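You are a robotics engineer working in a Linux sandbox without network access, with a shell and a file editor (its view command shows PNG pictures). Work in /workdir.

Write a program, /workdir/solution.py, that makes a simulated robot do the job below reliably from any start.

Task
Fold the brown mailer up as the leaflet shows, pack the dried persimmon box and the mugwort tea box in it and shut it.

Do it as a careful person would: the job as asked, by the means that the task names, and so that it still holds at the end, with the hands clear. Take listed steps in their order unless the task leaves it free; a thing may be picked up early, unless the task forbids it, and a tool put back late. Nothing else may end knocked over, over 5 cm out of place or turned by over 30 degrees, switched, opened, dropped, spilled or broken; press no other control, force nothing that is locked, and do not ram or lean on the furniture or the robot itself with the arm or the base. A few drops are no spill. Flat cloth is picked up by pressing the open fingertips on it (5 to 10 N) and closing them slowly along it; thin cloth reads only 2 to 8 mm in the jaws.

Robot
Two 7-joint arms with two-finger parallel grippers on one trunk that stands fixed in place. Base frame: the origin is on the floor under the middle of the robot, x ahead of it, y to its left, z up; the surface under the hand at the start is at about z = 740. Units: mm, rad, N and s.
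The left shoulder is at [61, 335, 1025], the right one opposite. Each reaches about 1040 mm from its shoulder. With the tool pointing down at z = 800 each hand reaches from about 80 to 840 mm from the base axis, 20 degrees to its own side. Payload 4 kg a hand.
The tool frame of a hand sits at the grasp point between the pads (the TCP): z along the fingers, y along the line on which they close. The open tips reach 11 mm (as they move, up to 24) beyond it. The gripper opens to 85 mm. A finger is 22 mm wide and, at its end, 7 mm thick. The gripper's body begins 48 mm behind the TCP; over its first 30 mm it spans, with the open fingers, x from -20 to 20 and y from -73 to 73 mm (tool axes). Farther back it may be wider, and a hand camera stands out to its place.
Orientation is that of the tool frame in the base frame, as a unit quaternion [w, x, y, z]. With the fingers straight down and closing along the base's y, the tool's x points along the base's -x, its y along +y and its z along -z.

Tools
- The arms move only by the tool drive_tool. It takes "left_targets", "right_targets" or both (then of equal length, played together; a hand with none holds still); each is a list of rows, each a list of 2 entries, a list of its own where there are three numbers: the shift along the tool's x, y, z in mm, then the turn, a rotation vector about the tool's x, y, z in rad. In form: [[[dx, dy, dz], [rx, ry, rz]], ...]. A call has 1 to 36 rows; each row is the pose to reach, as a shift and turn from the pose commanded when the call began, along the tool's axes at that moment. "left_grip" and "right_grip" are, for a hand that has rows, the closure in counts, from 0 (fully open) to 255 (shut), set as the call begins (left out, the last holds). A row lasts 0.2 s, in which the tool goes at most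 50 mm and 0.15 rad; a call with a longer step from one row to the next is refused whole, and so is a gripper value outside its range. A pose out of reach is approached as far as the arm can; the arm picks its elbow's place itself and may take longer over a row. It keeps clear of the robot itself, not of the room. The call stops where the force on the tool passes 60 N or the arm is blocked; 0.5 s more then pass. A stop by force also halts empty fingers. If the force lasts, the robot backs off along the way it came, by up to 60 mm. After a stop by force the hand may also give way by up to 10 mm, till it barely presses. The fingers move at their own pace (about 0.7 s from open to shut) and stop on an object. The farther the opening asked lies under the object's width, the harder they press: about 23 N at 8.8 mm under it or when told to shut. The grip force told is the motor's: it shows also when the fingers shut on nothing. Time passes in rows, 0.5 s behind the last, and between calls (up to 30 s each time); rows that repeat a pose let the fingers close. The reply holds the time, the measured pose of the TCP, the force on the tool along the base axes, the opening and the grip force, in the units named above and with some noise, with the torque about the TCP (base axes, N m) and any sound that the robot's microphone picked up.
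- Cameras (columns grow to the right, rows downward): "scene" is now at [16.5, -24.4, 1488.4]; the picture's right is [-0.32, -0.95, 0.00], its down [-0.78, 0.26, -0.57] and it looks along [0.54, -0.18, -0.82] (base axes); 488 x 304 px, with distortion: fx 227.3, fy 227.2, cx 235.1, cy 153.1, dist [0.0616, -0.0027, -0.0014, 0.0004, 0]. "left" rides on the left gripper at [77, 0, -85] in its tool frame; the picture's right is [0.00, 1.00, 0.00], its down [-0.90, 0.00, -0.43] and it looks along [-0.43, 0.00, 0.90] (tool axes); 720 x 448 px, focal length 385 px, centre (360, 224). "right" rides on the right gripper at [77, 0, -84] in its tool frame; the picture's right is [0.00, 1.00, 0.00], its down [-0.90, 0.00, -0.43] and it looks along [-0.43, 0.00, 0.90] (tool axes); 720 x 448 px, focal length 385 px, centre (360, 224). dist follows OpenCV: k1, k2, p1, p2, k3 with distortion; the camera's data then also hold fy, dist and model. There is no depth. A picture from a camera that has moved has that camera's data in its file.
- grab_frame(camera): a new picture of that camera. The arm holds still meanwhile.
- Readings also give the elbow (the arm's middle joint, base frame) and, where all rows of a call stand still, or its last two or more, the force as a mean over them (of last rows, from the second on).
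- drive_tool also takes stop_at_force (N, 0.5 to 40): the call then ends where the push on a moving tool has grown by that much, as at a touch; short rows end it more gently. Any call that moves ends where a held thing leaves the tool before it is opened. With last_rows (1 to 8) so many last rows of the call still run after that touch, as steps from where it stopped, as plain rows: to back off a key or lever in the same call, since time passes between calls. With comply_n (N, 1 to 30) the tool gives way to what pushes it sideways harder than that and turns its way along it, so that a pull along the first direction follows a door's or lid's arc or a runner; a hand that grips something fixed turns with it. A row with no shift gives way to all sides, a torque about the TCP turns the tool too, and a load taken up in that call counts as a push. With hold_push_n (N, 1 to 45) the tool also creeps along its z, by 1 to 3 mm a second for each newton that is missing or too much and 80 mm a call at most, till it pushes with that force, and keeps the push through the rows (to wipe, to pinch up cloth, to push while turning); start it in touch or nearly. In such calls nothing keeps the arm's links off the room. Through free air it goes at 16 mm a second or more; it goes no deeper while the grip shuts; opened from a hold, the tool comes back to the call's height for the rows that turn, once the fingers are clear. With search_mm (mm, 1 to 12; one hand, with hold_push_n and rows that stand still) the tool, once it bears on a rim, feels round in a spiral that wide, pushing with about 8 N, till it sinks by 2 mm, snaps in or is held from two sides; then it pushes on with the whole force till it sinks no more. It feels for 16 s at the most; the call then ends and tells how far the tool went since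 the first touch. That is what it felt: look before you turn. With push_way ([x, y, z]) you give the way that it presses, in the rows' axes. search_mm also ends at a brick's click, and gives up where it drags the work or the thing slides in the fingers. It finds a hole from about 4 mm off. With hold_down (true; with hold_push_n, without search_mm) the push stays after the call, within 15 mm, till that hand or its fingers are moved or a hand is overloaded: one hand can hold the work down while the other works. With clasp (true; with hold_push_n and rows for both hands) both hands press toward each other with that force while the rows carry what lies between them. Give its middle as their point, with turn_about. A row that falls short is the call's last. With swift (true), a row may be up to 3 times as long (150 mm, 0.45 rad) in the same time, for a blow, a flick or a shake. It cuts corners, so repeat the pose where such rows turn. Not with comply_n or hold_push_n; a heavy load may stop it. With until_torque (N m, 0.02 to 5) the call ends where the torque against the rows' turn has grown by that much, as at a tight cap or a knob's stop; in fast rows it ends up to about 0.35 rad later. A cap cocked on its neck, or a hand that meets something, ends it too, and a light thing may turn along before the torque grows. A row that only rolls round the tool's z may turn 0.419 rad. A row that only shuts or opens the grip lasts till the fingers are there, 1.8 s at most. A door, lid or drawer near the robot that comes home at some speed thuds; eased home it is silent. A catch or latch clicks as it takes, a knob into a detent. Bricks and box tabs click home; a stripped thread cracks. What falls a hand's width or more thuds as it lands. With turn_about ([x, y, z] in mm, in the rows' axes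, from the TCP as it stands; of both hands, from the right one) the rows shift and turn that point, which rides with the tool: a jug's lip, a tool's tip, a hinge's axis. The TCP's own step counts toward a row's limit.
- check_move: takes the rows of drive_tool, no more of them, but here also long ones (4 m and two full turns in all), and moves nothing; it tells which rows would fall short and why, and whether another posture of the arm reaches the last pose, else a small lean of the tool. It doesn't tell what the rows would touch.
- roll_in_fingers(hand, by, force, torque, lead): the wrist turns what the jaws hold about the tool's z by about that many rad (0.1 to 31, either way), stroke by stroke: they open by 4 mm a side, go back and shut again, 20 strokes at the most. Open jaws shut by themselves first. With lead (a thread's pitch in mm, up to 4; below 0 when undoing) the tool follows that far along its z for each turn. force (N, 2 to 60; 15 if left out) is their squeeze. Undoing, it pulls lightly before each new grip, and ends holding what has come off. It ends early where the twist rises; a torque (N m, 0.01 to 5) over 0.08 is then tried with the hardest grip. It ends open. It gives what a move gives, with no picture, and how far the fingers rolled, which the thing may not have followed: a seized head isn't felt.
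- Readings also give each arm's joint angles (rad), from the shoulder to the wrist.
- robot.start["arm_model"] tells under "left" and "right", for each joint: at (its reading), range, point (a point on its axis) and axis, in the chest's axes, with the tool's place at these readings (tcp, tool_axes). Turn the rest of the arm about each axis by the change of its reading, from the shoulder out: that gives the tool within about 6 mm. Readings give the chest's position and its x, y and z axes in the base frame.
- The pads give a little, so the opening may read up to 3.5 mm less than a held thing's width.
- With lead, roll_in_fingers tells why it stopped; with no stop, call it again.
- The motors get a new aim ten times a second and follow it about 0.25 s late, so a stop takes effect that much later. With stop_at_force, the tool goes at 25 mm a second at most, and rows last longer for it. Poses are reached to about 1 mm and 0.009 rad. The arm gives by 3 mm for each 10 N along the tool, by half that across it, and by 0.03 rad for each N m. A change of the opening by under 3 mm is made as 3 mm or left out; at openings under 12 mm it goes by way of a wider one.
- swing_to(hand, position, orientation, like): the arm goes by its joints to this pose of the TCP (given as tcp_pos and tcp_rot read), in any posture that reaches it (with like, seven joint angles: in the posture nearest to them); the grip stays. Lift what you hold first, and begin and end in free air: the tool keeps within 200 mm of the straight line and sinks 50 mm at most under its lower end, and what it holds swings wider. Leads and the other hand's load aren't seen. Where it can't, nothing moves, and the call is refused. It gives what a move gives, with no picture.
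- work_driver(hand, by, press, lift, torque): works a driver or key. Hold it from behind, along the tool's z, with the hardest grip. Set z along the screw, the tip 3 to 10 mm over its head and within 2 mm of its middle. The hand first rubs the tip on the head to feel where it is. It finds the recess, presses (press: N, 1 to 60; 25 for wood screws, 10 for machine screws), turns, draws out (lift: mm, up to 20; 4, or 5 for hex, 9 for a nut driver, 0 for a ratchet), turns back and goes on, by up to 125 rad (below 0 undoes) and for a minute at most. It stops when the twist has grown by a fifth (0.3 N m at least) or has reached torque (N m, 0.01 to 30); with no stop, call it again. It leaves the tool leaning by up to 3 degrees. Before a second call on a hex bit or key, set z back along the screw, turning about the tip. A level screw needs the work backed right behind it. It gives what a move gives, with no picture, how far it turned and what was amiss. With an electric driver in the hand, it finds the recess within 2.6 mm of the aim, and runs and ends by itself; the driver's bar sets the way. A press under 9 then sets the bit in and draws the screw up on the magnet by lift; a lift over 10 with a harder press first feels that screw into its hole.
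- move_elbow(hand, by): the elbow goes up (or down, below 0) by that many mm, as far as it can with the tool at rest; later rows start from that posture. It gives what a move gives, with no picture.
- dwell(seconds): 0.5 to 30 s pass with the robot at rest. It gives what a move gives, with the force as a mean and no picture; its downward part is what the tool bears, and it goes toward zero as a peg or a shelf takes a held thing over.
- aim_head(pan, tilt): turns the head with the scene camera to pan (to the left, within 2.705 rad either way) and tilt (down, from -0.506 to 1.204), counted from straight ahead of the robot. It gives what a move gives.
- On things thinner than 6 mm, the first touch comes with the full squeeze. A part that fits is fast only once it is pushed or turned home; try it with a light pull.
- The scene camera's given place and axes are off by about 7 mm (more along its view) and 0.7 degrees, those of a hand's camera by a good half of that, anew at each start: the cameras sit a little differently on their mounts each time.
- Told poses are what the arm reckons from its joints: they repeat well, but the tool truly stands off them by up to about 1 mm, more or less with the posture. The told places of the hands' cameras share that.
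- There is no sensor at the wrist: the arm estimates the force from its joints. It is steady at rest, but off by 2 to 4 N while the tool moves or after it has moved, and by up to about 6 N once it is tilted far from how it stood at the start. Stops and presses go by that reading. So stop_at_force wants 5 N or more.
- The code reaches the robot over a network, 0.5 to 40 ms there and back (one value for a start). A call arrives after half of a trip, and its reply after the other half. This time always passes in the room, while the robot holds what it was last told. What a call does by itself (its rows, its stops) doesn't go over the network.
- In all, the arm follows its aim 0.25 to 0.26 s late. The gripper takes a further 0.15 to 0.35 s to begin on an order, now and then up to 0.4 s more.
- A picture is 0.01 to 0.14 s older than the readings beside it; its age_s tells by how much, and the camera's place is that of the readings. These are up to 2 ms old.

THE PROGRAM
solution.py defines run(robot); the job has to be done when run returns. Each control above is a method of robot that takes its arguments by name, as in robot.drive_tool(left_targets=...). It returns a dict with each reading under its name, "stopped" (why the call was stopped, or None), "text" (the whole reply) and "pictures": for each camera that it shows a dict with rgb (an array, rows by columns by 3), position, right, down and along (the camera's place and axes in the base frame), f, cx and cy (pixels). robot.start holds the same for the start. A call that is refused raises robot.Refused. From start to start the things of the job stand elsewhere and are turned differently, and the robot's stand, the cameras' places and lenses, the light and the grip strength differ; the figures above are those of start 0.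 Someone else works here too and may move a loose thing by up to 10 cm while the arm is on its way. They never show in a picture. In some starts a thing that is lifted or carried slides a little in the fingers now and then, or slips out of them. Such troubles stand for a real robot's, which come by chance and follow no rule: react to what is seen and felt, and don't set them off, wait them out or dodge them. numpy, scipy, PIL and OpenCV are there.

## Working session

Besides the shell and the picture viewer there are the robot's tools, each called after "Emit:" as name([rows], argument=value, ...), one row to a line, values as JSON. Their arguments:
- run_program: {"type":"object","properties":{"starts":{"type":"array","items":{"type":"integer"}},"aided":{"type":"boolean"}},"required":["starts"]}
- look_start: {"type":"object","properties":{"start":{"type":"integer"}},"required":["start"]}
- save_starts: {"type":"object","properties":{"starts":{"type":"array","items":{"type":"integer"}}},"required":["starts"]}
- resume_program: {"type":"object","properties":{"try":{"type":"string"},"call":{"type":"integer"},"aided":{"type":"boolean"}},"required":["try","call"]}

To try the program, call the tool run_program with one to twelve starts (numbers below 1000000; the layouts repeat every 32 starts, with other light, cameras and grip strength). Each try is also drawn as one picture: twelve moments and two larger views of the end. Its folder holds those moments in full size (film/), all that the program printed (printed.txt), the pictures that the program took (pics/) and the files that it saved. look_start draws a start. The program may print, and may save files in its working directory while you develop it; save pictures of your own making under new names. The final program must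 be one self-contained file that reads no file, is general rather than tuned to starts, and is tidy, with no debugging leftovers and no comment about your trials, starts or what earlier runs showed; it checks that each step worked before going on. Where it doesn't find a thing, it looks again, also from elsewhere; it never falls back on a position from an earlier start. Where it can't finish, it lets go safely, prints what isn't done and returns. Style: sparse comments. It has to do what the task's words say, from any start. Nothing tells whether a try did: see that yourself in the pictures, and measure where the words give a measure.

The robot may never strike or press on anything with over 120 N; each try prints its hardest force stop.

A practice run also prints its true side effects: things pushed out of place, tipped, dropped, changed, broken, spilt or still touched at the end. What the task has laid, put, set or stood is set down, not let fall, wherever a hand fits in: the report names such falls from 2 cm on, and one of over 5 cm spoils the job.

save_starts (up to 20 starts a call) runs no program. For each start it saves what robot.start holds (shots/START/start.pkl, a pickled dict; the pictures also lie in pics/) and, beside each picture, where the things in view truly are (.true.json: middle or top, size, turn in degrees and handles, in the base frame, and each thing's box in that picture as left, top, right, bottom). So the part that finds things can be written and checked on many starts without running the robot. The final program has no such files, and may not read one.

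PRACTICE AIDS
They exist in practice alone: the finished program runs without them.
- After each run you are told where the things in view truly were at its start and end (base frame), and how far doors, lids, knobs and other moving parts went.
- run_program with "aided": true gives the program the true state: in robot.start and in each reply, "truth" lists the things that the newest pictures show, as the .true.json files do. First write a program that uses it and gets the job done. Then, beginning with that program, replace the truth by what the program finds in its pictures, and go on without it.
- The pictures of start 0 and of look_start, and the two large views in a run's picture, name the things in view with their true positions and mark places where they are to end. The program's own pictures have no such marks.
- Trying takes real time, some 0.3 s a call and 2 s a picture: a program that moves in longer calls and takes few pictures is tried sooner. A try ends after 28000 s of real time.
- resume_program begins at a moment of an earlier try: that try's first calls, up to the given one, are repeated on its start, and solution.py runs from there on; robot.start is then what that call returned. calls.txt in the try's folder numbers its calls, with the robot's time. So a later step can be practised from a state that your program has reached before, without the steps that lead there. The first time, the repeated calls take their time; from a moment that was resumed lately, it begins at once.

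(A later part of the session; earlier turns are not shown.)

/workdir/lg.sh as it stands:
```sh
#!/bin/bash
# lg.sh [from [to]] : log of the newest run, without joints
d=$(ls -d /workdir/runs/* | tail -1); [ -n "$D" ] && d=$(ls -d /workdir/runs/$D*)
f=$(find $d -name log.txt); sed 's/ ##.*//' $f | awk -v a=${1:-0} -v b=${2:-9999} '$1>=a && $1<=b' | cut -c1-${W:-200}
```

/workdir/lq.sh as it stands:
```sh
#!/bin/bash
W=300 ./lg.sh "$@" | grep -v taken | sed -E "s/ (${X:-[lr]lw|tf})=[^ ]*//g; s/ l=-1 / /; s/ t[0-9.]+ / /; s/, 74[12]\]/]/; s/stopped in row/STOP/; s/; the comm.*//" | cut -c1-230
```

View /workdir/runs/064_start44/film.png

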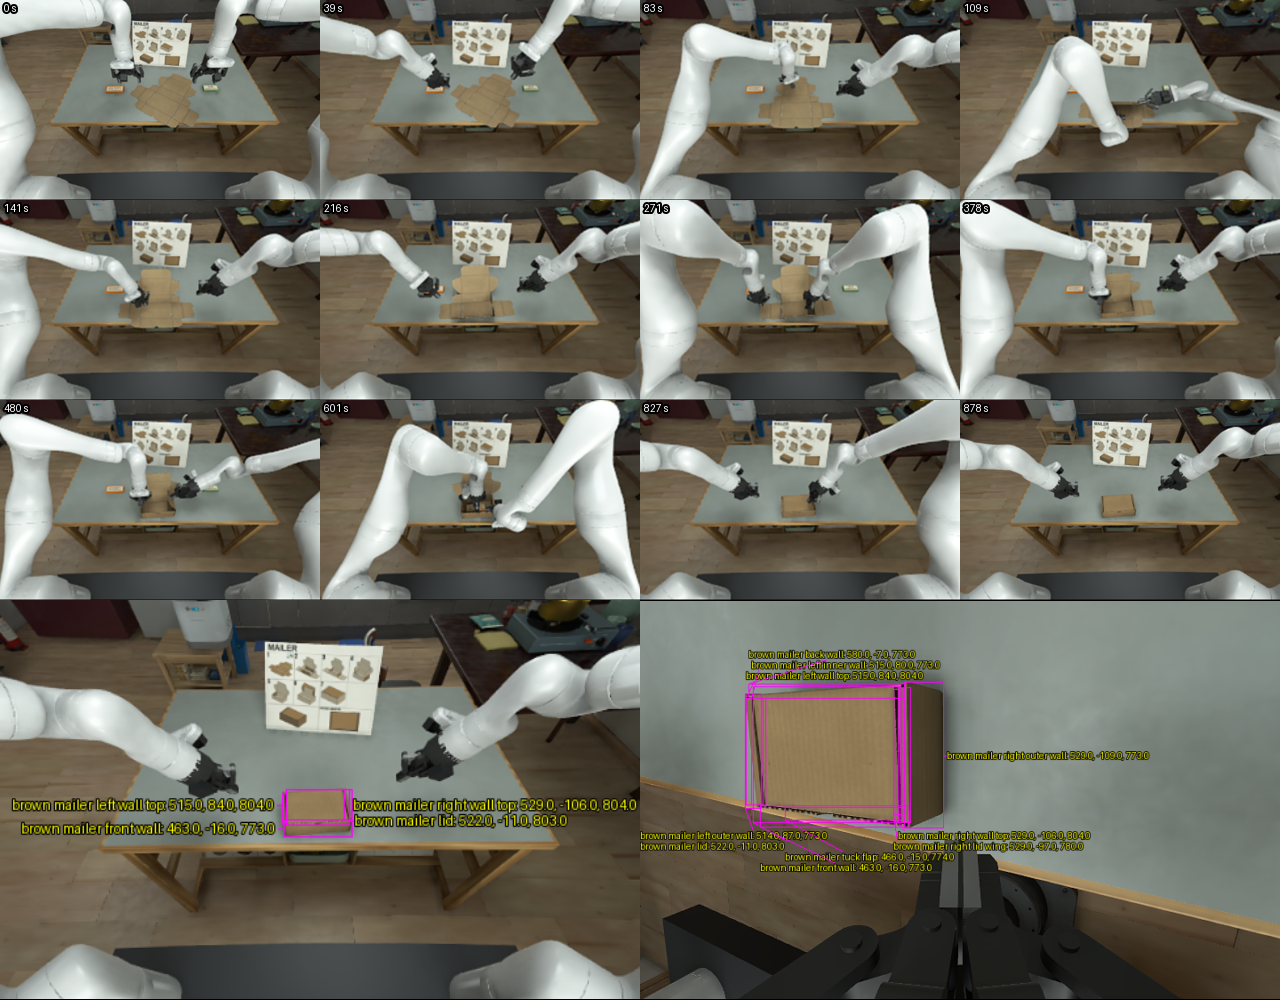

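```bash
cd /workdir && D=064_start44 X='[lr]lw|tf|[lr][fb]e|l[oi]w|lwt|l' ./lq.sh 150 200
```

```text
150 roll_side:983 L[0.8 94.2 7.8] F[0 1 3] o9/26 bw=87 fw=87 M[516, -7] 4 0 
151 roll_side:987 L[0.6 94.5 8.1] F[1 0 0] o30/0 bw=87 fw=87 M[516, -6] 4 0 
152 roll_side:988 L[0.7 95.5 90.2] F[0 1 1] o30/0 bw=87 fw=87 M[516, -6] 4 0 
153 hold_wall_to:783 L[0.7 91.0 114.7] F[-1 1 1] o0/20 bw=87 fw=87 M[516, -6] 4 0 
154 hold_wall_to:784 L[0.7 91.3 73.6] F[1 0 -1] o0/19 bw=87 fw=87 M[516, -6] 4 0 
155 hold_wall_to:785 L[0.8 89.9 64.6] F[-7 4 28] o0/20 bw=88 fw=88 M[516, -6] 4 0 
156 look:669 R[-29.9 -204.7 195.5] F[-1 -2 -3] o0/21 bw=88 fw=88 M[516, -7] 4 0 
157 >> track True err[2.0, -1.1, -0.4] ba=89 fr=88 Lt=93 Li=87 Lo=91
157 >> STEP 9 raise the right wall
158 peel:835 R[0.4 -245.1 8.1] F[-1 0 1] o0/21 bw=88 fw=88 M[516, -7] 4 0 
159 peel:836 R[0.1 -230.4 1.5] F[-2 -2 2] o0/21 bw=88 fw=88 M[516, -7] 4 0 
160 peel:837 R[-0.0 -201.0 50.1] F[0 -1 -1] o0/21 M[516, -7] 4 0 
161 peel:838 R[-0.2 -208.9 64.0] F[-2 0 -1] o0/21 bw=88 fw=88 M[516, -7] 4 0 
162 look:669 R[-30.2 -204.8 195.7] F[-1 -2 -2] o0/21 bw=88 fw=88 M[516, -7] 4 0 
163 >> track True err[1.6, -0.8, -0.0] Rt=1 Ri=5
164 raise_side:938 R[-0.1 -244.2 59.5] F[-1 0 -2] o0/21 bw=88 fw=88 M[517, -7] 4 0 
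165 raise_side:939 R[-0.5 -226.2 6.9] F[-1 -1 -3] o0/21 bw=88 fw=88 M[517, -7] 4 0 
166 raise_side:940 R[-0.5 -70.2 110.9] F[-1 -2 -4] o0/21 bw=88 fw=88 M[517, -7] 4 0 
167 raise_side:941 R[0.8 -234.4 70.3] F[-2 -2 -4] o0/21 bw=88 fw=88 M[517, -7] 4 0 
168 look:669 R[-30.3 -204.9 195.3] F[-1 -1 -2] o0/21 bw=88 fw=88 M[517, -7] 4 0 
169 >> track False err[1.0, -0.2, -0.1] Rt=-2 Ri=14 Ro=-3
169 >> NOT DONE
170 clear:634 R[-40.7 -221.6 230.4] F[-1 -1 -3] o0/21 bw=88 fw=88 M[517, -7] 4 0 
171 withdraw:641 R[-40.3 -270.0 230.3] F[0 -2 -3] o0/21 bw=88 fw=88 M[517, -7] 4 0 
172 withdraw:642 R[40.4 -332.5 230.5] F[0 -1 -1] o0/20 bw=88 fw=88 M[517, -7] 4 0 
173 release:740 L[-0.2 92.2 74.0] F[0 2 0] o0/20 bw=88 fw=88 M[516, -6] 4 0 
174 release:741 L[-0.9 91.1 114.8] F[1 1 -1] o0/19 bw=88 fw=88 M[516, -6] 4 0 
175 release:742 L[-29.2 205.7 194.8] F[0 0 1] o0/19 bw=88 fw=88 M[516, -6] 4 0 
176 clear:634 L[-40.4 221.7 230.3] F[0 0 0] o0/19 fw=88 M[516, -6] 4 0 
177 withdraw:641 L[-39.7 270.6 229.3] F[1 1 1] o0/19 M[516, -6] 4 0 
178 withdraw:642 L[84.7 324.4 229.0] F[0 1 -1] o0/19 M[516, -6] 4 0 
179 look:669 R[-29.8 -205.0 195.1] F[1 -2 -2] o0/20 bw=88 fw=88 M[516, -6] 4 0 
180 >> track False err[1.6, -1.0, -0.1] Rt=1 Ri=3
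180 >> NOT DONE
180 >> STEP 9 raise the right wall
181 hold_wall_to:783 L[0.2 90.4 114.7] F[1 1 0] o0/19 bw=88 fw=88 M[516, -6] 4 0 
182 hold_wall_to:784 L[0.1 91.0 73.0] F[-1 0 0] o0/19 bw=88 fw=88 M[516, -6] 4 0 
183 hold_wall_to:785 L[1.2 89.9 64.4] F[-5 5 27] o0/19 bw=88 fw=88 M[516, -6] 4 0 
184 look:669 R[-29.8 -205.3 195.3] F[-1 -1 -1] o0/21 bw=88 fw=88 M[516, -6] 4 0 
185 >> track True err[1.7, -1.2, -0.2] 
186 peel:835 R[0.3 -246.0 8.9] F[-1 -2 -1] o0/21 bw=88 fw=88 M[516, -6] 4 0 
187 peel:836 R[-0.3 -232.7 -0.7] F[0 -5 -1] o0/21 bw=88 fw=88 M[516, -6] 4 0 
188 peel:837 R[-0.5 -205.4 51.7] F[-3 -6 4] o0/21 bw=88 fw=88 riw=32 rwt=23 M[516, -6] 4 0 
189 peel:838 R[0.8 -209.3 64.8] F[-1 0 -1] o0/21 bw=88 fw=88 riw=10 rwt=5 M[516, -6] 4 0 
190 look:669 R[-30.2 -205.4 195.6] F[-1 -2 -4] o0/21 bw=88 fw=88 M[516, -6] 4 0 
191 >> track True err[2.7, -2.5, -0.4] Rt=2 Ri=15
192 raise_side:938 R[0.3 -244.5 59.5] F[-1 -1 -1] o0/21 bw=88 fw=88 riw=10 rwt=5 M[516, -6] 4 0 
193 raise_side:939 R[-0.1 -229.9 7.1] F[0 -6 -2] o0/21 bw=88 fw=88 riw=10 rwt=5 M[516, -6] 4 0 
194 raise_side:940 R[-0.2 -70.5 111.3] F[0 -2 -1] o0/16 riw=23 row=86 rwt=16 M[516, -6] 4 0 
195 raise_side:941 R[0.1 -234.1 70.6] F[0 -1 -4] o0/21 bw=88 fw=88 riw=13 row=39 rwt=8 M[516, -6] 4 0 
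196 look:669 R[-29.7 -204.2 195.3] F[0 -2 -3] o0/21 bw=88 fw=88 riw=13 M[516, -6] 4 0 
197 >> track True err[1.7, -1.7, -0.1] Rt=2 Ri=18 Ro=40
197 >> STEP 10 crease the right wall
198 crease_side:953 R[-0.2 -178.3 28.8] F[0 0 -4] o0/21 riw=13 row=39 rwt=8 M[516, -6] 4 0 
199 crease_side:954 R[0.6 -99.1 79.3] F[-1 -2 -4] o0/17 riw=13 row=89 rwt=10 M[516, -6] 4 0 
200 crease_side:955 R[0.5 -83.0 69.3] F[0 -3 4] o0/16 riw=28 row=90 rwt=57 M[516, -6] 4 0 
```

```bash
cd /workdir && D=064_start50 X='[lr]lw|[lr][fb]e|[lr][oi]w|[lr]wt' ./lq.sh 300 329; grep -h 'left the tool' runs/0[56]*/log.txt | awk '{print $2}' | sed 's/:.*//' | sort | uniq -c; ls tmp | head -80
```

```text
300 shut_lid:1131 R[-25.8 -52.2 70.9] F[1 2 3] o0/26 bw=91 fw=89 l=89 tf=91 M[521, 0] 2 0 
301 bear_on_lid:1136 R[-25.8 -52.0 67.0] F[-1 0 13] o0/26 bw=91 fw=89 l=91 tf=88 M[521, 0] 2 0 
302 bear_on_lid:1137 L[-53.0 21.5 137.4] F[-1 1 -1] o48/0 R[-25.5 -52.0 67.0] F[-1 0 13] o0/26 bw=91 fw=89 l=91 tf=88 M[521, 0] 2 0 
303 bear_on_lid:1138 R[-25.8 -52.0 84.6] F[2 2 0] o0/29 bw=91 fw=89 l=89 tf=90 M[522, 0] 2 0 
304 bear_on_lid:1139 R[-26.5 -51.3 115.7] F[3 1 -1] o0/29 fw=89 l=89 tf=90 M[522, 0] 2 0 
305 bear_on_lid:1140 L[-30.6 205.8 197.0] F[0 0 1] o48/0 R[-30.2 -204.4 195.8] F[1 -1 0] o0/29 M[522, 0] 2 0 
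306 look:669 L[-29.9 204.5 194.7] F[0 -1 1] o0/20 M[522, 0] 2 0 
307 >> track True err[-0.7, 0.7, -0.2] li=89 tu=91
307 >> STEP 18 press the lid home
308 press_lid:1143 R[-26.0 -51.7 95.6] F[1 1 0] o0/29 bw=91 fw=89 l=89 tf=90 M[522, 0] 2 0 
309 bear_on_lid:1136 R[-25.4 -51.3 67.2] F[-2 -1 13] o0/26 bw=91 fw=89 l=91 tf=88 M[522, 0] 2 0 
310 bear_on_lid:1137 L[-34.7 203.1 194.8] F[0 -1 1] o0/19 R[-25.1 -51.0 67.3] F[-1 0 13] o0/26 bw=91 fw=89 l=92 tf=88 M[522, 0] 2 0 
311 bear_on_lid:1138 R[-25.7 -51.9 84.6] F[1 1 0] o0/28 bw=91 fw=89 l=90 tf=89 M[522, 0] 2 0 
312 bear_on_lid:1139 R[-25.9 -52.1 115.1] F[2 0 -1] o0/29 bw=91 fw=89 l=90 tf=89 M[522, 0] 2 0 
313 bear_on_lid:1140 L[-30.2 204.5 194.4] F[1 0 0] o0/20 R[-30.5 -204.3 195.4] F[1 0 1] o0/29 M[522, 0] 2 0 
314 look:669 L[-30.2 204.4 194.5] F[1 0 0] o0/19 M[522, 0] 2 0 
315 >> track True err[-0.6, 0.7, 0.2] 
316 lid_flush:1149 L[-45.7 184.8 79.4] F[3 0 3] o0/19 fw=89 l=90 tf=89 M[522, 0] 2 0 
317 >> gauge 86
318 lid_flush:1151 L[-30.0 205.0 195.2] F[1 -1 -1] o0/19 M[522, 0] 2 0 
318 >> NOT DONE
319 clear:634 L[-40.8 220.9 230.2] F[1 0 0] o0/19 l=90 M[522, 0] 2 0 
320 withdraw:641 L[-40.8 270.3 229.7] F[0 -3 0] o0/20 fw=89 l=90 tf=89 M[522, 0] 2 0 
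321 withdraw:642 L[71.0 327.7 229.9] F[-1 0 0] o0/19 bw=91 fw=89 l=90 tf=89 M[522, 0] 2 0 
322 clear:634 R[-41.1 -220.6 230.8] F[3 1 0] o0/29 fw=89 l=90 tf=89 M[522, 0] 2 0 
323 withdraw:641 R[-41.2 -270.1 230.2] F[2 1 0] o0/29 M[522, 0] 2 0 
324 withdraw:642 R[49.3 -331.5 230.1] F[1 1 -1] o0/29 M[522, 0] 2 0 
325 look:669 L[-30.1 205.5 195.6] F[0 -1 -1] o0/19 bw=91 fw=89 l=90 tf=89 M[522, 0] 2 0 
326 >> track True err[0.4, 1.4, 0.2] 
327 lid_flush:1149 L[-44.9 184.8 80.2] F[2 -2 4] o0/19 bw=91 fw=89 l=90 tf=89 M[522, 0] 2 0 
328 >> gauge 87
329 lid_flush:1151 L[-30.4 204.7 194.8] F[2 -1 0] o0/19 bw=91 fw=89 l=90 tf=89 M[522, 0] 2 0 
      6 clear
      1 hold_wall
      1 release
      8 roll_side
     10 shut_lid
a.png
b.png
c53.pkl
cal_049_start12.pkl
cal_049_start25.pkl
cal_049_start3.pkl
cal_049_start5.pkl
data.py
fore.py
g.py
geo.py
geom.py
hooks_aided.py
jj.py
k.py
lib0.py
m.npy
m1.txt
m2.txt
mock.py
mv.py
p1.py
p2.py
p3.py
p4.py
p5.py
r1.txt
r2.txt
rect.py
reg.py
reg2.py
sc0.png
sc1.png
sp.py
sp2.py
sp3.py
src_aided
sum.py
t1.py
v1.py
v10.py
v11.py
v2.py
v3.py
v4.py
v5.py
v6.py
v7.py
v8.py
v9.py
```

```bash
cd /workdir && for d in runs/064_*; do echo $d; grep -E 'peel:83[56]' $d/log.txt | sed -E 's/ t[0-9.]+//; s/ o0.*//' | paste - - | awk '{$1="";$2="";print}' | sed -E 's/[0-9]+ peel:836//' ; done 2>&1 | head -70
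```

```text
runs/064_start33
  R[187.4 -158.1 10.2] F[0 1 0]  R[188.2 -149.5 1.5] F[0 -7 2]
  L[0.0 246.2 8.8] F[0 -1 -1]  L[-0.1 235.5 -0.4] F[-2 9 2]
  R[0.5 -246.1 8.6] F[0 0 -1]  R[0.2 -235.5 -0.5] F[2 -7 1]
runs/064_start35
  R[187.7 -157.6 9.9] F[1 1 0]  R[188.4 -148.9 1.5] F[2 -6 2]
  L[-0.3 245.3 7.9] F[1 0 0]  L[-0.1 232.6 -1.0] F[-2 4 1]
  R[-0.1 -246.0 8.5] F[0 0 1]  R[-0.2 -236.0 -0.5] F[3 -9 0]
runs/064_start36
  R[188.2 -157.8 10.2] F[-1 0 0]  R[188.2 -149.4 1.4] F[-1 -8 4]
  L[-0.5 245.6 7.8] F[0 -2 0]  L[-0.4 234.3 -0.4] F[1 6 2]
  R[0.1 -245.4 8.4] F[-1 0 0]  R[-0.3 -236.1 -0.5] F[0 -10 5]
runs/064_start37
  R[187.3 -157.6 10.9] F[0 0 1]  R[188.2 -149.0 0.6] F[-1 -8 2]
  L[0.5 245.9 7.7] F[1 -1 0]  L[0.2 233.4 -0.6] F[-1 5 2]
  R[0.1 -245.4 8.4] F[-1 1 0]  R[-0.6 -235.7 -1.6] F[-1 -8 0]
runs/064_start44
  R[188.3 -158.6 9.8] F[-1 -1 -1]  R[187.9 -147.2 0.6] F[-1 -7 -1]
  L[0.2 246.2 8.2] F[0 1 1]  L[0.0 235.2 -0.4] F[-1 9 4]
  R[0.4 -245.1 8.1] F[-1 0 1]  R[0.1 -230.4 1.5] F[-2 -2 2]
  R[0.3 -246.0 8.9] F[-1 -2 -1]  R[-0.3 -232.7 -0.7] F[0 -5 -1]
runs/064_start47
  R[187.8 -158.4 10.4] F[1 0 0]  R[187.4 -147.0 1.7] F[-1 -6 3]
  L[-0.1 245.7 7.8] F[-2 -1 0]  L[0.1 234.2 -0.1] F[-2 5 3]
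  R[0.5 -246.1 8.3] F[-1 0 0]  R[-0.6 -233.9 -0.2] F[-1 -7 2]
runs/064_start49
  R[187.6 -157.9 10.5] F[1 -1 -2]  R[188.0 -147.3 1.4] F[-1 -7 1]
  L[-0.1 246.4 7.8] F[-1 -1 0]  L[-0.3 233.2 -0.1] F[-2 6 5]
  R[0.1 -244.8 8.6] F[-1 0 0]  R[-0.1 -234.4 -0.5] F[0 -7 3]
runs/064_start50
  R[187.4 -157.9 9.9] F[1 -1 -1]  R[187.8 -148.2 2.2] F[-1 -7 2]
  L[0.8 246.0 8.3] F[0 0 -1]  L[0.3 234.2 0.7] F[1 9 6]
  R[0.2 -245.1 8.2] F[2 0 -2]  R[0.0 -235.4 0.2] F[1 -7 3]
runs/064_start51
  R[187.6 -158.1 10.2] F[-2 -1 0]  R[187.9 -146.2 1.7] F[-2 -4 2]
  L[-0.2 245.1 8.3] F[0 0 2]  L[0.1 233.6 -0.7] F[-1 8 4]
  R[-0.2 -245.7 8.3] F[-2 -1 0]  R[-0.2 -234.0 -0.4] F[0 -6 -1]
runs/064_start52
  R[187.6 -157.3 10.5] F[0 0 1]  R[187.0 -146.4 1.4] F[-2 -4 1]
  L[-0.5 245.8 8.5] F[0 -1 -1]  L[-0.3 234.2 -0.3] F[-2 7 3]
  R[-0.6 -245.8 8.2] F[0 1 2]  R[-0.2 -234.0 -0.4] F[-1 -7 3]
runs/064_start53
  R[187.8 -157.6 10.3] F[4 -2 0]  R[187.3 -147.1 1.3] F[0 -7 -1]
  L[-0.2 246.2 7.9] F[0 1 -1]  L[-0.2 234.7 -0.3] F[-2 6 2]
  R[0.1 -245.5 8.9] F[0 -1 -1]  R[-0.8 -234.0 -0.7] F[0 -7 -2]
runs/064_start54
  R[188.1 -157.8 10.0] F[1 0 2]  R[187.4 -147.0 1.2] F[-2 -5 6]
  L[-0.3 245.0 8.3] F[0 0 0]  L[0.2 233.6 -0.4] F[-1 6 2]
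  R[-0.5 -245.8 8.6] F[0 0 0]  R[0.6 -233.9 -0.5] F[1 -6 2]
```

```bash
cd /workdir && for d in runs/064_*; do echo $d; awk '/STEP 12/{f=1} /STEP 14/{f=0} f' $d/log.txt | grep -E 'spot' | sed -E 's/>> spot //' | cut -c1-110; done
```

```text
runs/064_start33
204 dried p [675.6, 380.7, 1.7] True true [676.0, 381.0, 750.0] -89.0 tilt 0
206 dried p [674.7, 379.8, 1.6] True true [676.0, 381.0, 750.0] -89.0 tilt 0
216 dried p [515.7, 47.1, 4.2] True true [519.0, 47.0, 753.0] -86.0 tilt 0
229 mugwort [678.6, -264.2, 177.7] True true [678.0, -265.0, 749.0] -93.0 tilt 0
231 mugwort [677.7, -264.3, 177.7] True true [678.0, -265.0, 749.0] -93.0 tilt 0
241 mugwort [519.1, 38.3, 3.4] True true [520.0, 25.0, 772.0] -86.0 tilt 0
runs/064_start35
210 dried p [728.4, 194.4, 0.2] True true [730.0, 195.0, 750.0] -90.0 tilt 0
212 dried p [728.4, 194.9, 0.4] True true [730.0, 195.0, 750.0] -90.0 tilt 0
222 dried p [564.2, -32.5, 5.2] True true [565.0, -36.0, 753.0] -85.0 tilt 0
235 mugwort [729.8, -474.4, 0.0] True true [730.0, -475.0, 749.0] -90.0 tilt 0
237 mugwort [730.6, -473.5, 0.1] True true [730.0, -475.0, 749.0] -90.0 tilt 0
247 mugwort [567.2, -45.7, 4.9] True true [568.0, -57.0, 772.0] -85.0 tilt 0
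runs/064_start36
214 dried p [641.5, 215.4, 170.8] True true [643.0, 215.0, 750.0] -99.0 tilt 0
216 dried p [641.7, 213.9, 170.8] True true [643.0, 215.0, 750.0] -99.0 tilt 0
226 dried p [514.5, -20.5, 2.4] True true [515.0, -21.0, 753.0] -88.0 tilt 0
239 mugwort [679.3, -475.0, 0.0] True true [680.0, -475.0, 749.0] -90.0 tilt 0
241 mugwort [679.5, -473.1, 0.2] True true [680.0, -475.0, 749.0] -90.0 tilt 0
251 mugwort [515.3, -32.6, 1.7] True true [517.0, -44.0, 772.0] -88.0 tilt 0
runs/064_start37
203 dried p [648.3, 379.5, 1.7] True true [649.0, 379.0, 750.0] -88.0 tilt 0
205 dried p [647.9, 378.4, 1.6] True true [649.0, 379.0, 750.0] -88.0 tilt 0
215 dried p [517.6, 11.9, 4.3] True true [518.0, 11.0, 753.0] -86.0 tilt 0
228 mugwort [677.0, -314.8, 178.5] True true [677.0, -316.0, 749.0] -91.0 tilt 0
230 mugwort [676.9, -314.5, 178.6] True true [677.0, -316.0, 749.0] -91.0 tilt 0
240 mugwort [519.4, 1.4, 2.3] True true [520.0, -10.0, 772.0] -87.0 tilt 0
runs/064_start44
238 dried p [678.5, 279.0, 1.0] True true [678.0, 280.0, 750.0] -89.0 tilt 0
240 dried p [678.8, 277.9, 0.9] True true [678.0, 280.0, 750.0] -89.0 tilt 0
250 dried p [518.0, 1.2, 5.1] True true [517.0, 2.0, 753.0] -85.0 tilt 0
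263 mugwort [679.6, -375.0, 179.6] True true [679.0, -375.0, 749.0] -91.0 tilt 0
265 mugwort [679.8, -374.3, 179.5] True true [679.0, -375.0, 749.0] -91.0 tilt 0
275 mugwort [519.6, -10.8, 3.4] True true [520.0, -21.0, 772.0] -86.0 tilt 0
runs/064_start47
212 dried p [681.1, 244.8, 0.1] True true [680.0, 245.0, 750.0] -90.0 tilt 0
214 dried p [680.8, 244.6, 0.3] True true [680.0, 245.0, 750.0] -90.0 tilt 0
224 dried p [517.7, 2.9, 3.1] True true [517.0, 3.0, 753.0] -87.0 tilt 0
237 mugwort [680.4, -424.1, 179.9] True true [680.0, -425.0, 749.0] -90.0 tilt 0
239 mugwort [680.2, -424.0, 179.9] True true [680.0, -425.0, 749.0] -90.0 tilt 0
249 mugwort [521.1, -7.2, 2.4] True true [521.0, -18.0, 772.0] -87.0 tilt 0
runs/064_start49
205 dried p [680.0, 195.0, 0.3] True true [680.0, 195.0, 750.0] -90.0 tilt 0
207 dried p [680.6, 194.6, 180.3] True true [680.0, 195.0, 750.0] -90.0 tilt 0
217 dried p [521.3, -42.8, 4.2] True true [520.0, -44.0, 753.0] -86.0 tilt 0
230 mugwort [680.9, -473.7, 0.0] True true [680.0, -475.0, 749.0] -90.0 tilt 0
232 mugwort [680.6, -473.7, 180.0] True true [680.0, -475.0, 749.0] -90.0 tilt 0
242 mugwort [523.7, -50.9, 3.5] True true [523.0, -64.0, 772.0] -86.0 tilt 0
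runs/064_start50
208 dried p [644.9, 326.0, 174.7] True true [645.0, 326.0, 750.0] -95.0 tilt 0
210 dried p [646.1, 325.8, 174.8] True true [645.0, 326.0, 750.0] -95.0 tilt 0
220 dried p [521.4, 10.3, 2.7] True true [520.0, 10.0, 753.0] -87.0 tilt 0
233 mugwort [678.1, -371.0, 1.7] True true [678.0, -372.0, 749.0] -88.0 tilt 0
235 mugwort [679.3, -370.3, 1.8] True true [678.0, -372.0, 749.0] -88.0 tilt 0
245 mugwort [521.4, -0.8, 2.6] True true [522.0, -12.0, 772.0] -87.0 tilt 0
runs/064_start51
199 dried p [679.9, 294.8, 180.0] True true [680.0, 295.0, 750.0] -90.0 tilt 0
201 dried p [679.8, 294.2, 179.9] True true [680.0, 295.0, 750.0] -90.0 tilt 0
211 dried p [514.8, 2.0, 2.4] True true [514.0, 2.0, 753.0] -88.0 tilt 0
224 mugwort [677.0, -362.9, 177.4] True true [677.0, -364.0, 749.0] -92.0 tilt 0
226 mugwort [676.9, -361.7, 177.6] True true [677.0, -364.0, 749.0] -92.0 tilt 0
236 mugwort [517.5, -9.4, 1.4] True true [517.0, -21.0, 772.0] -88.0 tilt 0
runs/064_start52
206 dried p [724.8, 335.4, 2.6] True true [725.0, 336.0, 750.0] -87.0 tilt 0
208 dried p [724.9, 334.2, 2.6] True true [725.0, 336.0, 750.0] -87.0 tilt 0
218 dried p [570.6, 3.1, 4.2] True true [571.0, 4.0, 753.0] -86.0 tilt 0
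231 mugwort [729.0, -325.0, 180.0] True true [730.0, -325.0, 749.0] -90.0 tilt 0
233 mugwort [729.5, -324.5, 179.9] True true [730.0, -325.0, 749.0] -90.0 tilt 0
243 mugwort [572.6, -7.3, 2.4] True true [573.0, -18.0, 772.0] -87.0 tilt 0
runs/064_start53
198 dried p [730.0, 195.0, 180.0] True true [730.0, 195.0, 750.0] -90.0 tilt 0
200 dried p [730.7, 194.3, 179.9] True true [730.0, 195.0, 750.0] -90.0 tilt 0
210 dried p [567.6, -54.3, 3.4] True true [568.0, -55.0, 753.0] -87.0 tilt 0
223 mugwort [729.5, -474.5, 179.9] True true [730.0, -475.0, 749.0] -90.0 tilt 0
225 mugwort [739.4, -419.9, 1.9] True true [740.0, -421.0, 749.0] -88.0 tilt 0
227 mugwort [739.7, -419.9, 1.9] True true [740.0, -421.0, 749.0] -88.0 tilt 0
237 mugwort [571.7, -64.0, 2.3] True true [571.0, -76.0, 772.0] -87.0 tilt 0
runs/064_start54
205 dried p [680.4, 294.8, 180.0] True true [680.0, 295.0, 750.0] -90.0 tilt 0
207 dried p [680.0, 294.8, 0.2] True true [680.0, 295.0, 750.0] -90.0 tilt 0
217 dried p [520.2, 7.1, 3.6] True true [520.0, 7.0, 753.0] -86.0 tilt 0
230 mugwort [681.1, -374.2, 179.7] True true [680.0, -375.0, 749.0] -90.0 tilt 0
232 mugwort [680.0, -374.6, 0.1] True true [680.0, -375.0, 749.0] -90.0 tilt 0
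242 mugwort [522.8, -2.5, 3.0] True true [522.0, -13.0, 772.0] -86.0 tilt 0
```

```bash
cd /workdir && D=064_start36 X='[a-z]+' ./lq.sh 215 262 | cut -c1-150
```

```text
215 approach:1016 L[138.2 241.1 44.9] F[1 -1 -1] o76/0 M[514, -33] 2 0 
216 >> spot dried p [641.7, 213.9, 170.8] True true [643.0, 215.0, 750.0] -99.0 tilt 0
217 pack:1044 L[137.7 240.1 14.1] F[0 0 -1] o76/0 M[514, -33] 2 0 
218 pack:1046 L[137.7 240.2 8.5] F[0 0 -1] o55/42 M[514, -33] 2 0 
219 pack:1049 L[137.9 240.1 24.3] F[0 -1 -2] o55/42 M[514, -33] 2 0 
220 pack:1051 L[1.5 9.6 26.2] F[1 -1 -2] o55/42 M[515, -33] 2 0 
221 pack:1053 L[2.1 8.8 12.3] F[-2 -1 2] o55/42 M[516, -34] 2 0 
222 pack:1054 L[1.7 9.3 12.1] F[-1 0 -2] o58/0 M[515, -34] 2 0 
223 pack:1055 L[-9.9 24.6 105.0] F[0 -1 -1] o59/0 M[515, -33] 2 0 
224 pack:1056 L[-30.4 150.5 153.4] F[1 -2 -1] o59/0 M[515, -33] 2 0 
225 look:669 L[-29.6 205.8 193.8] F[1 -2 0] o0/34 M[514, -33] 2 0 
226 >> track True err[0.3, 0.7, 0.2] 
226 >> spot dried p [514.5, -20.5, 2.4] True true [515.0, -21.0, 753.0] -88.0 tilt 0
226 >> STEP 13 pack the mugwort tea box
227 release:740 R[-27.1 -96.5 52.4] F[1 0 2] o32/0 M[515, -33] 2 0 
228 release:741 R[-65.2 -140.8 141.5] F[0 0 3] o32/0 M[515, -33] 2 0 
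229 release:742 R[-29.5 -205.2 194.8] F[1 0 1] o0/34 M[515, -33] 2 0 
230 withdraw:641 L[-28.7 269.8 193.2] F[1 -2 0] o0/35 M[515, -33] 2 0 
231 withdraw:642 L[79.6 326.6 229.8] F[1 0 -1] o0/35 M[515, -33] 2 0 
232 hold_wall:795 L[-44.5 104.2 101.8] F[1 -1 0] o32/0 M[515, -33] 2 0 
233 hold_wall:795 L[-40.0 94.5 92.6] F[1 -2 0] o32/0 M[515, -33] 2 0 
234 hold_wall:797 L[-26.3 95.1 51.9] F[0 -2 -1] o32/0 M[515, -33] 2 0 
235 hold_wall:798 L[-25.7 95.0 51.2] F[0 -2 -1] o10/43 M[515, -34] 2 0 
236 look:669 R[-29.7 -205.1 194.9] F[0 1 1] o0/34 M[515, -34] 2 0 
237 >> track True err[-0.4, 1.4, -0.0] 
238 approach:1019 R[147.2 -437.6 180.0] F[-2 -1 2] o76/0 M[515, -34] 2 0 
239 >> spot mugwort [679.3, -475.0, 0.0] True true [680.0, -475.0, 749.0] -90.0 tilt 0
240 approach:1016 R[145.8 -450.2 46.2] F[0 1 1] o76/0 M[515, -34] 2 0 
241 >> spot mugwort [679.5, -473.1, 0.2] True true [680.0, -475.0, 749.0] -90.0 tilt 0
242 pack:1044 R[146.9 -447.3 11.4] F[0 -1 2] o76/0 M[515, -34] 2 0 
243 pack:1046 R[146.9 -447.3 4.8] F[0 -1 2] o49/41 M[515, -34] 2 0 
244 pack:1049 R[146.6 -447.2 19.7] F[0 0 1] o48/41 M[515, -34] 2 0 
245 pack:1051 R[2.1 -10.2 43.2] F[0 -1 0] o48/41 M[515, -33] 2 0 
246 pack:1053 R[1.8 -10.1 27.7] F[-1 -1 3] o48/41 M[515, -34] 2 0 
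247 pack:1054 R[1.8 -10.1 26.8] F[-1 0 1] o54/0 M[515, -33] 3 0 
248 pack:1055 R[-10.4 -25.5 101.1] F[0 0 2] o54/0 M[515, -34] 3 0 
249 pack:1056 R[-30.4 -151.4 154.1] F[0 -1 -1] o54/0 M[515, -34] 2 0 
250 look:669 R[-30.2 -205.6 195.2] F[0 0 1] o0/32 M[515, -34] 2 0 
251 >> track True err[0.2, 1.2, -0.0] 
251 >> spot mugwort [515.3, -32.6, 1.7] True true [517.0, -44.0, 772.0] -88.0 tilt 0
251 >> STEP 14 fold the tuck flap
252 fold_tuck:1075 R[68.9 -145.6 211.4] F[2 1 2] o76/0 M[515, -34] 2 0 
253 fold_tuck:1076 R[68.9 -67.0 211.3] F[2 1 1] o76/0 M[515, -34] 2 0 
254 pinch:876 R[59.4 -57.4 212.6] F[3 1 2] o3/37 M[515, -34] 2 0 
255 fold_tuck:1078 R[35.9 -57.1 155.0] F[0 0 2] o3/37 M[516, -33] 3 0 
256 fold_tuck:1079 L[-26.5 94.6 51.1] F[2 -2 -1] o10/43 R[35.6 -57.0 154.9] F[1 0 2] o3/38 M[516, -33] 3 0 
257 fold_tuck:1080 R[26.4 -57.5 185.0] F[3 0 2] o3/37 M[515, -34] 2 0 
258 fold_tuck:1081 R[26.3 -58.1 185.0] F[2 0 2] o30/0 M[515, -34] 2 0 
259 fold_tuck:1082 R[25.8 -165.4 185.1] F[1 1 2] o30/0 M[515, -34] 2 0 
260 look:669 R[-30.6 -205.3 195.5] F[0 0 2] o0/35 M[515, -33] 2 0 
261 >> track True err[-0.8, 2.0, 0.2]
261 >> STEP 15 fold the right wing
262 fold_wing:1096 R[117.0 -174.4 132.5] F[1 1 2] o50/0 M[515, -34] 2 0 
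```

```bash
cd /workdir && grep -n "wait_till\|pad(90" solution.py | head; for d in runs/064_*; do echo -n "$d: "; grep -E 'roll_side' $d/log.txt | awk '{print $2}' | sed 's/roll_side://' | tr '\n' ' '; echo; done; python3 - <<'P'
import re,glob,collections
mx=collections.defaultdict(lambda:(0,''))
for f in glob.glob('runs/064_*/log.txt'):
    for l in open(f):
        m=re.match(r'\d+ (\w+:\d+)',l)
        if not m: continue
        for F in re.findall(r'F\[(-?\d+) (-?\d+) (-?\d+)\]',l):
            n=sum(int(a)**2 for a in F)**.5
            if n>mx[m[1]][0]: mx[m[1]]=(round(n),f[5:16]+' '+l.split()[0])
print(sorted(mx.items(),key=lambda kv:-kv[1][0])[:22])
P
```

```text
212:    def wait_till(self, done, seconds=20):
979:        arms.go(side, pad(90, 10, 9.5), opening=0, step=2.5, rest=3)
980:        if arms.wait_till(lambda: arms.grips(side, 5, 10.5)):
981:            arms.go(side, pad(90, -8, 9.5), step=3, rest=2)
982:            arms.wait_till(partial(self.tabs_home, side))
1204:            while fr and (fr.f_code.co_name in('call','move','go','grip','wait','wait_till','stand_by','<lambda>','swing','view','<listcomp>')): fr=fr.f_back
runs/064_start33: 971 973 975 977 977 977 977 979 981 982 983 987 988 971 973 975 977 977 977 977 979 981 983 987 988 
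runs/064_start35: 971 973 975 977 977 977 977 979 981 982 982 982 983 987 988 971 973 975 977 977 977 977 977 979 981 982 982 983 987 988 
runs/064_start36: 971 973 975 977 977 977 977 979 981 982 982 982 982 982 982 982 982 982 983 987 988 971 973 975 977 977 977 977 977 979 981 982 983 987 988 
runs/064_start37: 971 973 975 977 977 977 977 979 981 983 987 988 971 973 975 977 977 977 977 979 981 983 987 988 
runs/064_start44: 971 973 975 977 977 977 977 979 981 982 983 987 988 971 973 975 977 977 977 977 979 981 983 987 988 
runs/064_start47: 971 973 975 977 977 977 977 979 981 982 982 982 983 987 988 971 973 975 977 977 977 977 979 981 983 987 988 
runs/064_start49: 971 973 975 977 977 977 977 979 981 982 982 983 987 988 971 973 975 977 977 977 977 979 981 983 987 988 
runs/064_start50: 971 973 975 977 977 977 977 979 981 982 982 982 983 987 988 971 973 975 977 977 977 977 977 977 979 981 983 987 988 
runs/064_start51: 971 973 975 977 977 977 977 979 981 982 983 987 988 971 973 975 977 977 977 977 979 981 982 983 987 988 
runs/064_start52: 971 973 975 977 977 977 977 979 981 982 983 987 988 971 973 975 977 977 977 977 979 981 982 982 983 987 988 
runs/064_start53: 971 973 975 977 977 977 977 979 981 982 983 987 988 971 973 975 977 977 977 977 979 981 983 987 988 
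runs/064_start54: 971 973 975 977 977 977 977 979 981 982 982 983 987 988 971 973 975 977 977 977 977 979 981 983 987 988 
[('roll_side:981', (36, '064_start36 192')), ('roll_side:982', (36, '064_start36 193')), ('roll_side:977', (31, '064_start50 179')), ('hold_wall_to:785', (31, '064_start47 157')), ('press:722', (30, '064_start47 87')), ('crease_side:958', (29, '064_start47 176')), ('fold_ears:921', (28, '064_start36 89')), ('raise_back:867', (27, '064_start50 40')), ('raise_front:901', (24, '064_start50 57')), ('crease_side:957', (20, '064_start54 168')), ('raise_back:866', (14, '064_start47 45')), ('fold_ears:919', (14, '064_start54 87')), ('bear_on_lid:1136', (14, '064_start49 298')), ('bear_on_lid:1137', (14, '064_start49 299')), ('peel:837', (13, '064_start33 100')), ('hold_ears:769', (13, '064_start54 117')), ('square_up:821', (12, '064_start51 15')), ('bear:779', (12, '064_start36 127')), ('square_up:825', (11, '064_start49 16')), ('peel:836', (11, '064_start36 161')), ('raise_side:939', (11, '064_start37 158')), ('hold_ears:767', (9, '064_start54 115'))]
```

```bash
cd /workdir && grep -E 'roll_side' runs/064_start36/log.txt | sed -E 's/ ##.*//; s/ (bw|fw|l|[lr][fb]e|[lr]lw)=[^ ]*//g; s/ t[0-9.]+//' | cut -c1-200; echo;  grep -E 'roll_side:9(79|8)' runs/064_start35/log.txt runs/064_start47/log.txt runs/064_start37/log.txt -h | sed -E 's/ ##.*//; s/ (bw|fw|l|[lr][fb]e|[lr]lw)=[^ ]*//g; s/ t[0-9.]+//' | cut -c1-200
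```

```text
130 roll_side:971 L[-7.4 182.7 82.6] F[2 -1 -1] o50/0 liw=20 low=51 lwt=56 M[515, -36, 741] 2 0 
131 roll_side:973 L[-0.2 100.1 64.9] F[2 -1 0] o50/0 liw=22 low=67 lwt=67 M[515, -36, 741] 2 0 
133 roll_side:975 L[-0.0 77.2 50.4] F[1 -1 0] o50/1 liw=28 low=86 lwt=85 M[515, -36, 741] 2 0 
134 roll_side:977 L[-0.2 76.4 38.2] F[1 -1 -1] o48/0 liw=32 low=88 lwt=94 M[515, -36, 741] 2 0 
135 roll_side:977 L[-0.4 80.1 24.3] F[3 -3 1] o42/0 liw=43 low=90 lwt=99 M[515, -36, 741] 2 0 
136 roll_side:977 L[-1.0 83.5 13.5] F[2 -3 1] o36/1 liw=55 low=90 lwt=99 M[515, -36, 741] 2 0 
137 roll_side:977 L[-0.7 85.5 9.1] F[1 -4 0] o31/1 liw=61 low=90 lwt=99 M[515, -36, 741] 2 0 
141 roll_side:979 L[0.2 95.1 10.5] F[1 -1 1] o9/14 liw=110 low=90 lwt=70 M[515, -35, 741] 2 0 
142 roll_side:981 L[1.3 94.8 2.3] F[0 0 18] o9/40 liw=103 low=90 lwt=78 M[516, -36, 742] 2 0 
143 roll_side:982 L[1.4 94.7 2.3] F[-1 0 18] o9/40 R[-30.2 -205.0 195.1] F[1 1 1] o0/34 liw=102 low=90 lwt=78 M[515, -36, 742] 2 0 
144 roll_side:982 L[1.4 94.4 2.2] F[-1 -1 16] o9/40 R[-30.2 -205.0 195.1] F[0 2 1] o0/34 liw=102 low=90 lwt=78 M[515, -36, 742] 2 0 
145 roll_side:982 L[1.4 94.2 2.2] F[-2 -1 16] o9/40 R[-30.2 -205.0 195.1] F[0 2 1] o0/34 liw=102 low=90 lwt=79 M[516, -36, 741] 2 0 
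146 roll_side:982 L[1.5 94.1 2.1] F[-2 -1 16] o9/40 R[-30.2 -205.0 195.1] F[1 2 1] o0/34 liw=101 low=90 lwt=79 M[516, -36, 741] 2 0 
147 roll_side:982 L[1.5 93.9 2.1] F[0 -1 16] o9/40 R[-30.2 -205.1 195.1] F[1 2 1] o0/34 liw=101 low=90 lwt=80 M[516, -37, 741] 2 0 
148 roll_side:982 L[1.6 93.7 2.0] F[-1 -1 19] o9/40 R[-30.2 -205.1 195.1] F[0 2 1] o0/34 liw=100 low=90 lwt=80 M[516, -37, 741] 2 0 
149 roll_side:982 L[1.8 93.3 2.1] F[0 -1 18] o9/40 R[-30.2 -205.1 195.1] F[0 2 1] o0/34 liw=100 low=90 lwt=80 M[516, -37, 741] 2 0 
150 roll_side:982 L[1.9 93.0 2.1] F[0 -1 19] o9/40 R[-30.2 -205.1 195.1] F[1 2 1] o0/34 liw=100 low=90 lwt=80 M[516, -37, 741] 2 0 
151 roll_side:982 L[2.0 92.9 2.1] F[0 -2 16] o9/40 R[-30.2 -205.1 195.1] F[1 2 1] o0/35 liw=100 low=90 lwt=80 M[516, -37, 742] 2 0 heard: click, click
152 roll_side:983 L[-0.7 95.2 2.2] F[2 -3 -1] o9/40 liw=100 low=90 lwt=80 M[513, -35, 742] 2 0 
153 roll_side:987 L[-0.9 95.1 3.0] F[1 -2 -1] o30/0 liw=99 low=90 lwt=80 M[513, -36, 741] 2 0 
154 roll_side:988 L[-0.6 95.6 90.9] F[0 0 -2] o30/0 liw=99 low=90 lwt=80 M[513, -36, 741] 2 0 
180 roll_side:971 R[-6.4 -183.0 81.8] F[0 -1 2] o50/0 liw=86 low=90 lwt=94 riw=25 row=51 rwt=57 M[514, -36, 741] 2 0 
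181 roll_side:973 R[0.1 -100.3 65.3] F[1 -1 2] o50/0 liw=86 low=90 lwt=94 riw=26 row=68 rwt=64 M[514, -36, 741] 2 0 
182 roll_side:975 R[0.2 -76.6 49.7] F[1 -2 2] o50/1 liw=86 low=90 lwt=94 riw=32 row=89 rwt=80 M[514, -36, 741] 2 0 
183 roll_side:977 R[-0.0 -77.1 37.7] F[1 -4 4] o48/2 liw=86 low=90 lwt=94 riw=35 row=90 rwt=89 M[514, -36, 741] 2 0 
184 roll_side:977 R[0.3 -81.0 23.7] F[0 -4 4] o40/2 liw=86 low=90 lwt=94 riw=42 row=90 rwt=99 M[514, -36, 741] 2 0 
185 roll_side:977 R[-0.5 -82.9 13.5] F[0 -1 1] o36/2 liw=86 low=90 lwt=93 riw=52 row=90 rwt=99 M[514, -36, 741] 2 0 stopped in row 4 (right hand): the held thing left the tool; the commanded pose is n
186 roll_side:977 L[1.7 89.3 63.6] F[-1 1 23] o0/34 R[1.2 -83.3 14.0] F[0 1 1] o35/1 liw=86 low=90 lwt=94 riw=53 row=90 rwt=99 M[515, -36, 741] 2 0 
187 roll_side:977 R[1.3 -86.8 10.0] F[0 0 3] o32/0 liw=86 low=90 lwt=94 riw=59 row=90 rwt=99 M[515, -36, 741] 2 0 
191 roll_side:979 R[1.1 -96.0 10.8] F[0 0 1] o9/42 liw=86 lwt=94 riw=106 row=90 rwt=74 M[514, -36, 742] 2 0 
192 roll_side:981 R[2.3 -95.6 10.7] F[-8 -4 35] o9/42 liw=86 lwt=94 riw=105 row=90 rwt=75 M[515, -35, 741] 2 0 
193 roll_side:982 L[-29.9 204.9 194.4] F[1 -2 -2] o0/34 R[2.5 -95.7 9.7] F[-8 -4 35] o9/41 liw=86 lwt=94 riw=100 row=90 rwt=80 M[516, -35, 742] 2 0 heard: click, click
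194 roll_side:983 R[1.4 -96.2 10.3] F[-2 0 4] o9/41 liw=86 lwt=94 riw=100 row=90 rwt=80 M[514, -36, 742] 2 0 
195 roll_side:987 R[1.5 -96.1 11.0] F[-1 0 2] o30/0 liw=86 lwt=94 riw=99 row=90 rwt=80 M[515, -36, 741] 2 0 
196 roll_side:988 R[1.1 -96.3 91.4] F[0 0 1] o30/0 lwt=94 riw=99 row=90 rwt=80 M[515, -36, 741] 2 0 

141 roll_side:979 L[-0.5 94.8 9.9] F[0 0 1] o9/26 liw=110 low=90 lwt=70 M[567, -55, 741] 5 0 
142 roll_side:981 L[-0.4 94.8 9.6] F[-8 6 31] o9/26 liw=108 low=90 lwt=72 M[568, -55, 741] 5 0 
143 roll_side:982 L[-0.1 94.7 9.2] F[-8 6 30] o9/26 R[-30.7 -204.7 195.5] F[1 1 0] o0/32 liw=104 low=90 lwt=76 M[568, -55, 741] 5 0 
144 roll_side:982 L[0.1 94.6 8.9] F[-7 6 29] o9/26 R[-30.7 -204.7 195.5] F[1 1 0] o0/32 liw=101 low=90 lwt=79 M[568, -55, 741] 5 0 
145 roll_side:982 L[0.2 94.4 8.7] F[-7 5 28] o9/26 R[-30.7 -204.8 195.5] F[1 1 0] o0/32 liw=100 low=90 lwt=81 M[568, -56, 741] 5 0 heard: click, click
146 roll_side:983 L[-0.2 95.3 8.8] F[1 0 2] o9/26 liw=100 low=90 lwt=81 M[567, -55, 742] 5 0 
147 roll_side:987 L[-0.2 95.3 9.6] F[1 0 1] o30/0 liw=98 low=90 lwt=81 M[567, -55, 741] 5 0 
148 roll_side:988 L[-0.3 95.5 91.3] F[0 0 2] o30/0 liw=98 low=90 lwt=81 M[567, -55, 741] 5 0 
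186 roll_side:979 R[0.2 -94.7 10.7] F[1 -1 3] o9/40 liw=86 lwt=93 riw=108 row=90 rwt=73 M[567, -52, 742] 5 0 
187 roll_side:981 R[1.3 -93.8 10.3] F[-7 -4 32] o9/39 liw=86 lwt=93 riw=106 row=90 rwt=74 M[568, -51, 742] 5 0 
188 roll_side:982 L[-31.1 204.9 195.5] F[0 -1 1] o0/30 R[1.6 -93.8 9.9] F[-5 -4 33] o9/40 liw=86 lwt=93 riw=103 row=90 rwt=78 M[568, -51, 742] 5 0 
189 roll_side:982 L[-31.1 204.9 195.5] F[0 -1 1] o0/30 R[1.9 -93.6 9.5] F[-6 -3 30] o9/39 liw=86 lwt=93 riw=100 row=90 rwt=80 M[568, -50, 742] 5 0 heard: click, click
190 roll_side:983 R[0.5 -94.7 9.8] F[3 1 3] o9/40 liw=86 lwt=93 riw=100 row=90 rwt=80 M[567, -51, 742] 5 0 
191 roll_side:987 R[-0.2 -94.7 11.0] F[2 0 1] o30/0 liw=86 lwt=93 riw=99 row=90 rwt=80 M[567, -52, 741] 5 0 
192 roll_side:988 R[-0.9 -95.0 91.9] F[3 0 1] o30/0 lwt=93 riw=99 row=90 rwt=80 M[567, -52, 741] 5 0 
147 roll_side:979 L[0.2 94.4 10.5] F[-4 -3 3] o9/18 liw=110 low=90 lwt=70 M[516, -6, 742] 3 0 
148 roll_side:981 L[1.6 94.4 4.8] F[-7 3 28] o9/37 liw=106 low=90 lwt=74 M[516, -6, 741] 3 0 
149 roll_side:982 L[1.7 94.4 4.4] F[-7 2 24] o9/37 R[-30.3 -205.1 195.1] F[0 0 2] o0/28 liw=104 low=90 lwt=77 M[516, -6, 742] 3 0 
150 roll_side:982 L[1.8 94.3 4.3] F[-7 2 24] o9/37 R[-30.3 -205.1 195.1] F[0 -1 2] o0/29 liw=101 low=90 lwt=79 M[516, -6, 742] 3 0 
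151 roll_side:982 L[1.8 94.2 4.1] F[-7 2 26] o9/37 R[-30.2 -205.1 195.1] F[0 0 2] o0/28 liw=100 low=90 lwt=80 M[516, -6, 742] 3 0 heard: click, click
152 roll_side:983 L[0.1 94.9 4.2] F[-2 -1 1] o9/37 liw=100 low=90 lwt=80 M[514, -5, 742] 3 0 
153 roll_side:987 L[-0.1 94.9 4.9] F[-3 -1 0] o30/0 liw=99 low=90 lwt=81 M[514, -5, 741] 3 0 
154 roll_side:988 L[0.3 95.4 90.5] F[-1 -2 0] o30/0 liw=99 low=90 lwt=81 M[514, -5, 741] 3 0 
190 roll_side:979 R[-0.3 -95.8 9.9] F[0 0 0] o9/29 liw=86 lwt=93 riw=110 row=90 rwt=70 M[516, -8, 742] 3 0 
191 roll_side:981 R[0.2 -95.4 8.2] F[-9 -6 31] o9/29 liw=86 riw=99 row=90 rwt=81 M[517, -8, 742] 3 0 heard: click, click
192 roll_side:983 R[0.0 -95.2 8.2] F[0 0 2] o9/29 liw=86 riw=99 row=90 rwt=82 M[517, -7, 742] 3 0 
193 roll_side:987 R[-0.2 -95.3 8.3] F[-1 0 -1] o30/0 liw=86 riw=98 row=90 rwt=82 M[515, -7, 741] 3 0 
194 roll_side:988 R[-0.4 -95.6 90.3] F[0 1 -2] o30/0 lwt=93 riw=98 row=90 rwt=82 M[515, -7, 741] 3 0 
141 roll_side:979 L[-0.3 95.5 9.8] F[1 0 3] o9/16 liw=109 low=90 lwt=72 M[518, -2, 741] 4 0 
142 roll_side:981 L[1.0 95.3 2.5] F[-4 3 22] o9/26 liw=100 low=90 lwt=81 M[519, -2, 741] 4 0 heard: click, click
143 roll_side:983 L[-0.2 95.0 2.5] F[1 -1 2] o9/26 liw=100 low=90 lwt=81 M[517, -2, 742] 4 0 
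144 roll_side:987 L[-0.4 94.9 3.4] F[1 -1 1] o30/0 liw=99 low=90 lwt=81 M[517, -3, 741] 4 0 
145 roll_side:988 L[-0.4 95.3 90.5] F[0 0 0] o30/0 liw=99 low=90 lwt=81 M[517, -3, 741] 4 0 
181 roll_side:979 R[-0.4 -95.2 9.5] F[0 3 1] o9/20 liw=86 lwt=94 riw=108 row=90 rwt=72 M[518, -1, 742] 3 0 
182 roll_side:981 R[1.2 -95.2 2.6] F[-6 -3 23] o9/19 liw=86 riw=99 row=90 rwt=81 M[518, -1, 741] 3 0 heard: click, click
183 roll_side:983 R[1.1 -95.2 2.5] F[0 0 4] o9/18 liw=86 riw=99 row=90 rwt=81 M[518, -1, 742] 3 0 
184 roll_side:987 R[-0.1 -95.0 3.5] F[0 1 0] o30/0 liw=86 riw=98 row=90 rwt=82 M[518, -1, 741] 3 0 
185 roll_side:988 R[-0.3 -95.6 90.6] F[-1 0 -1] o30/0 lwt=94 riw=98 row=90 rwt=82 M[518, -1, 741] 3 0 
```

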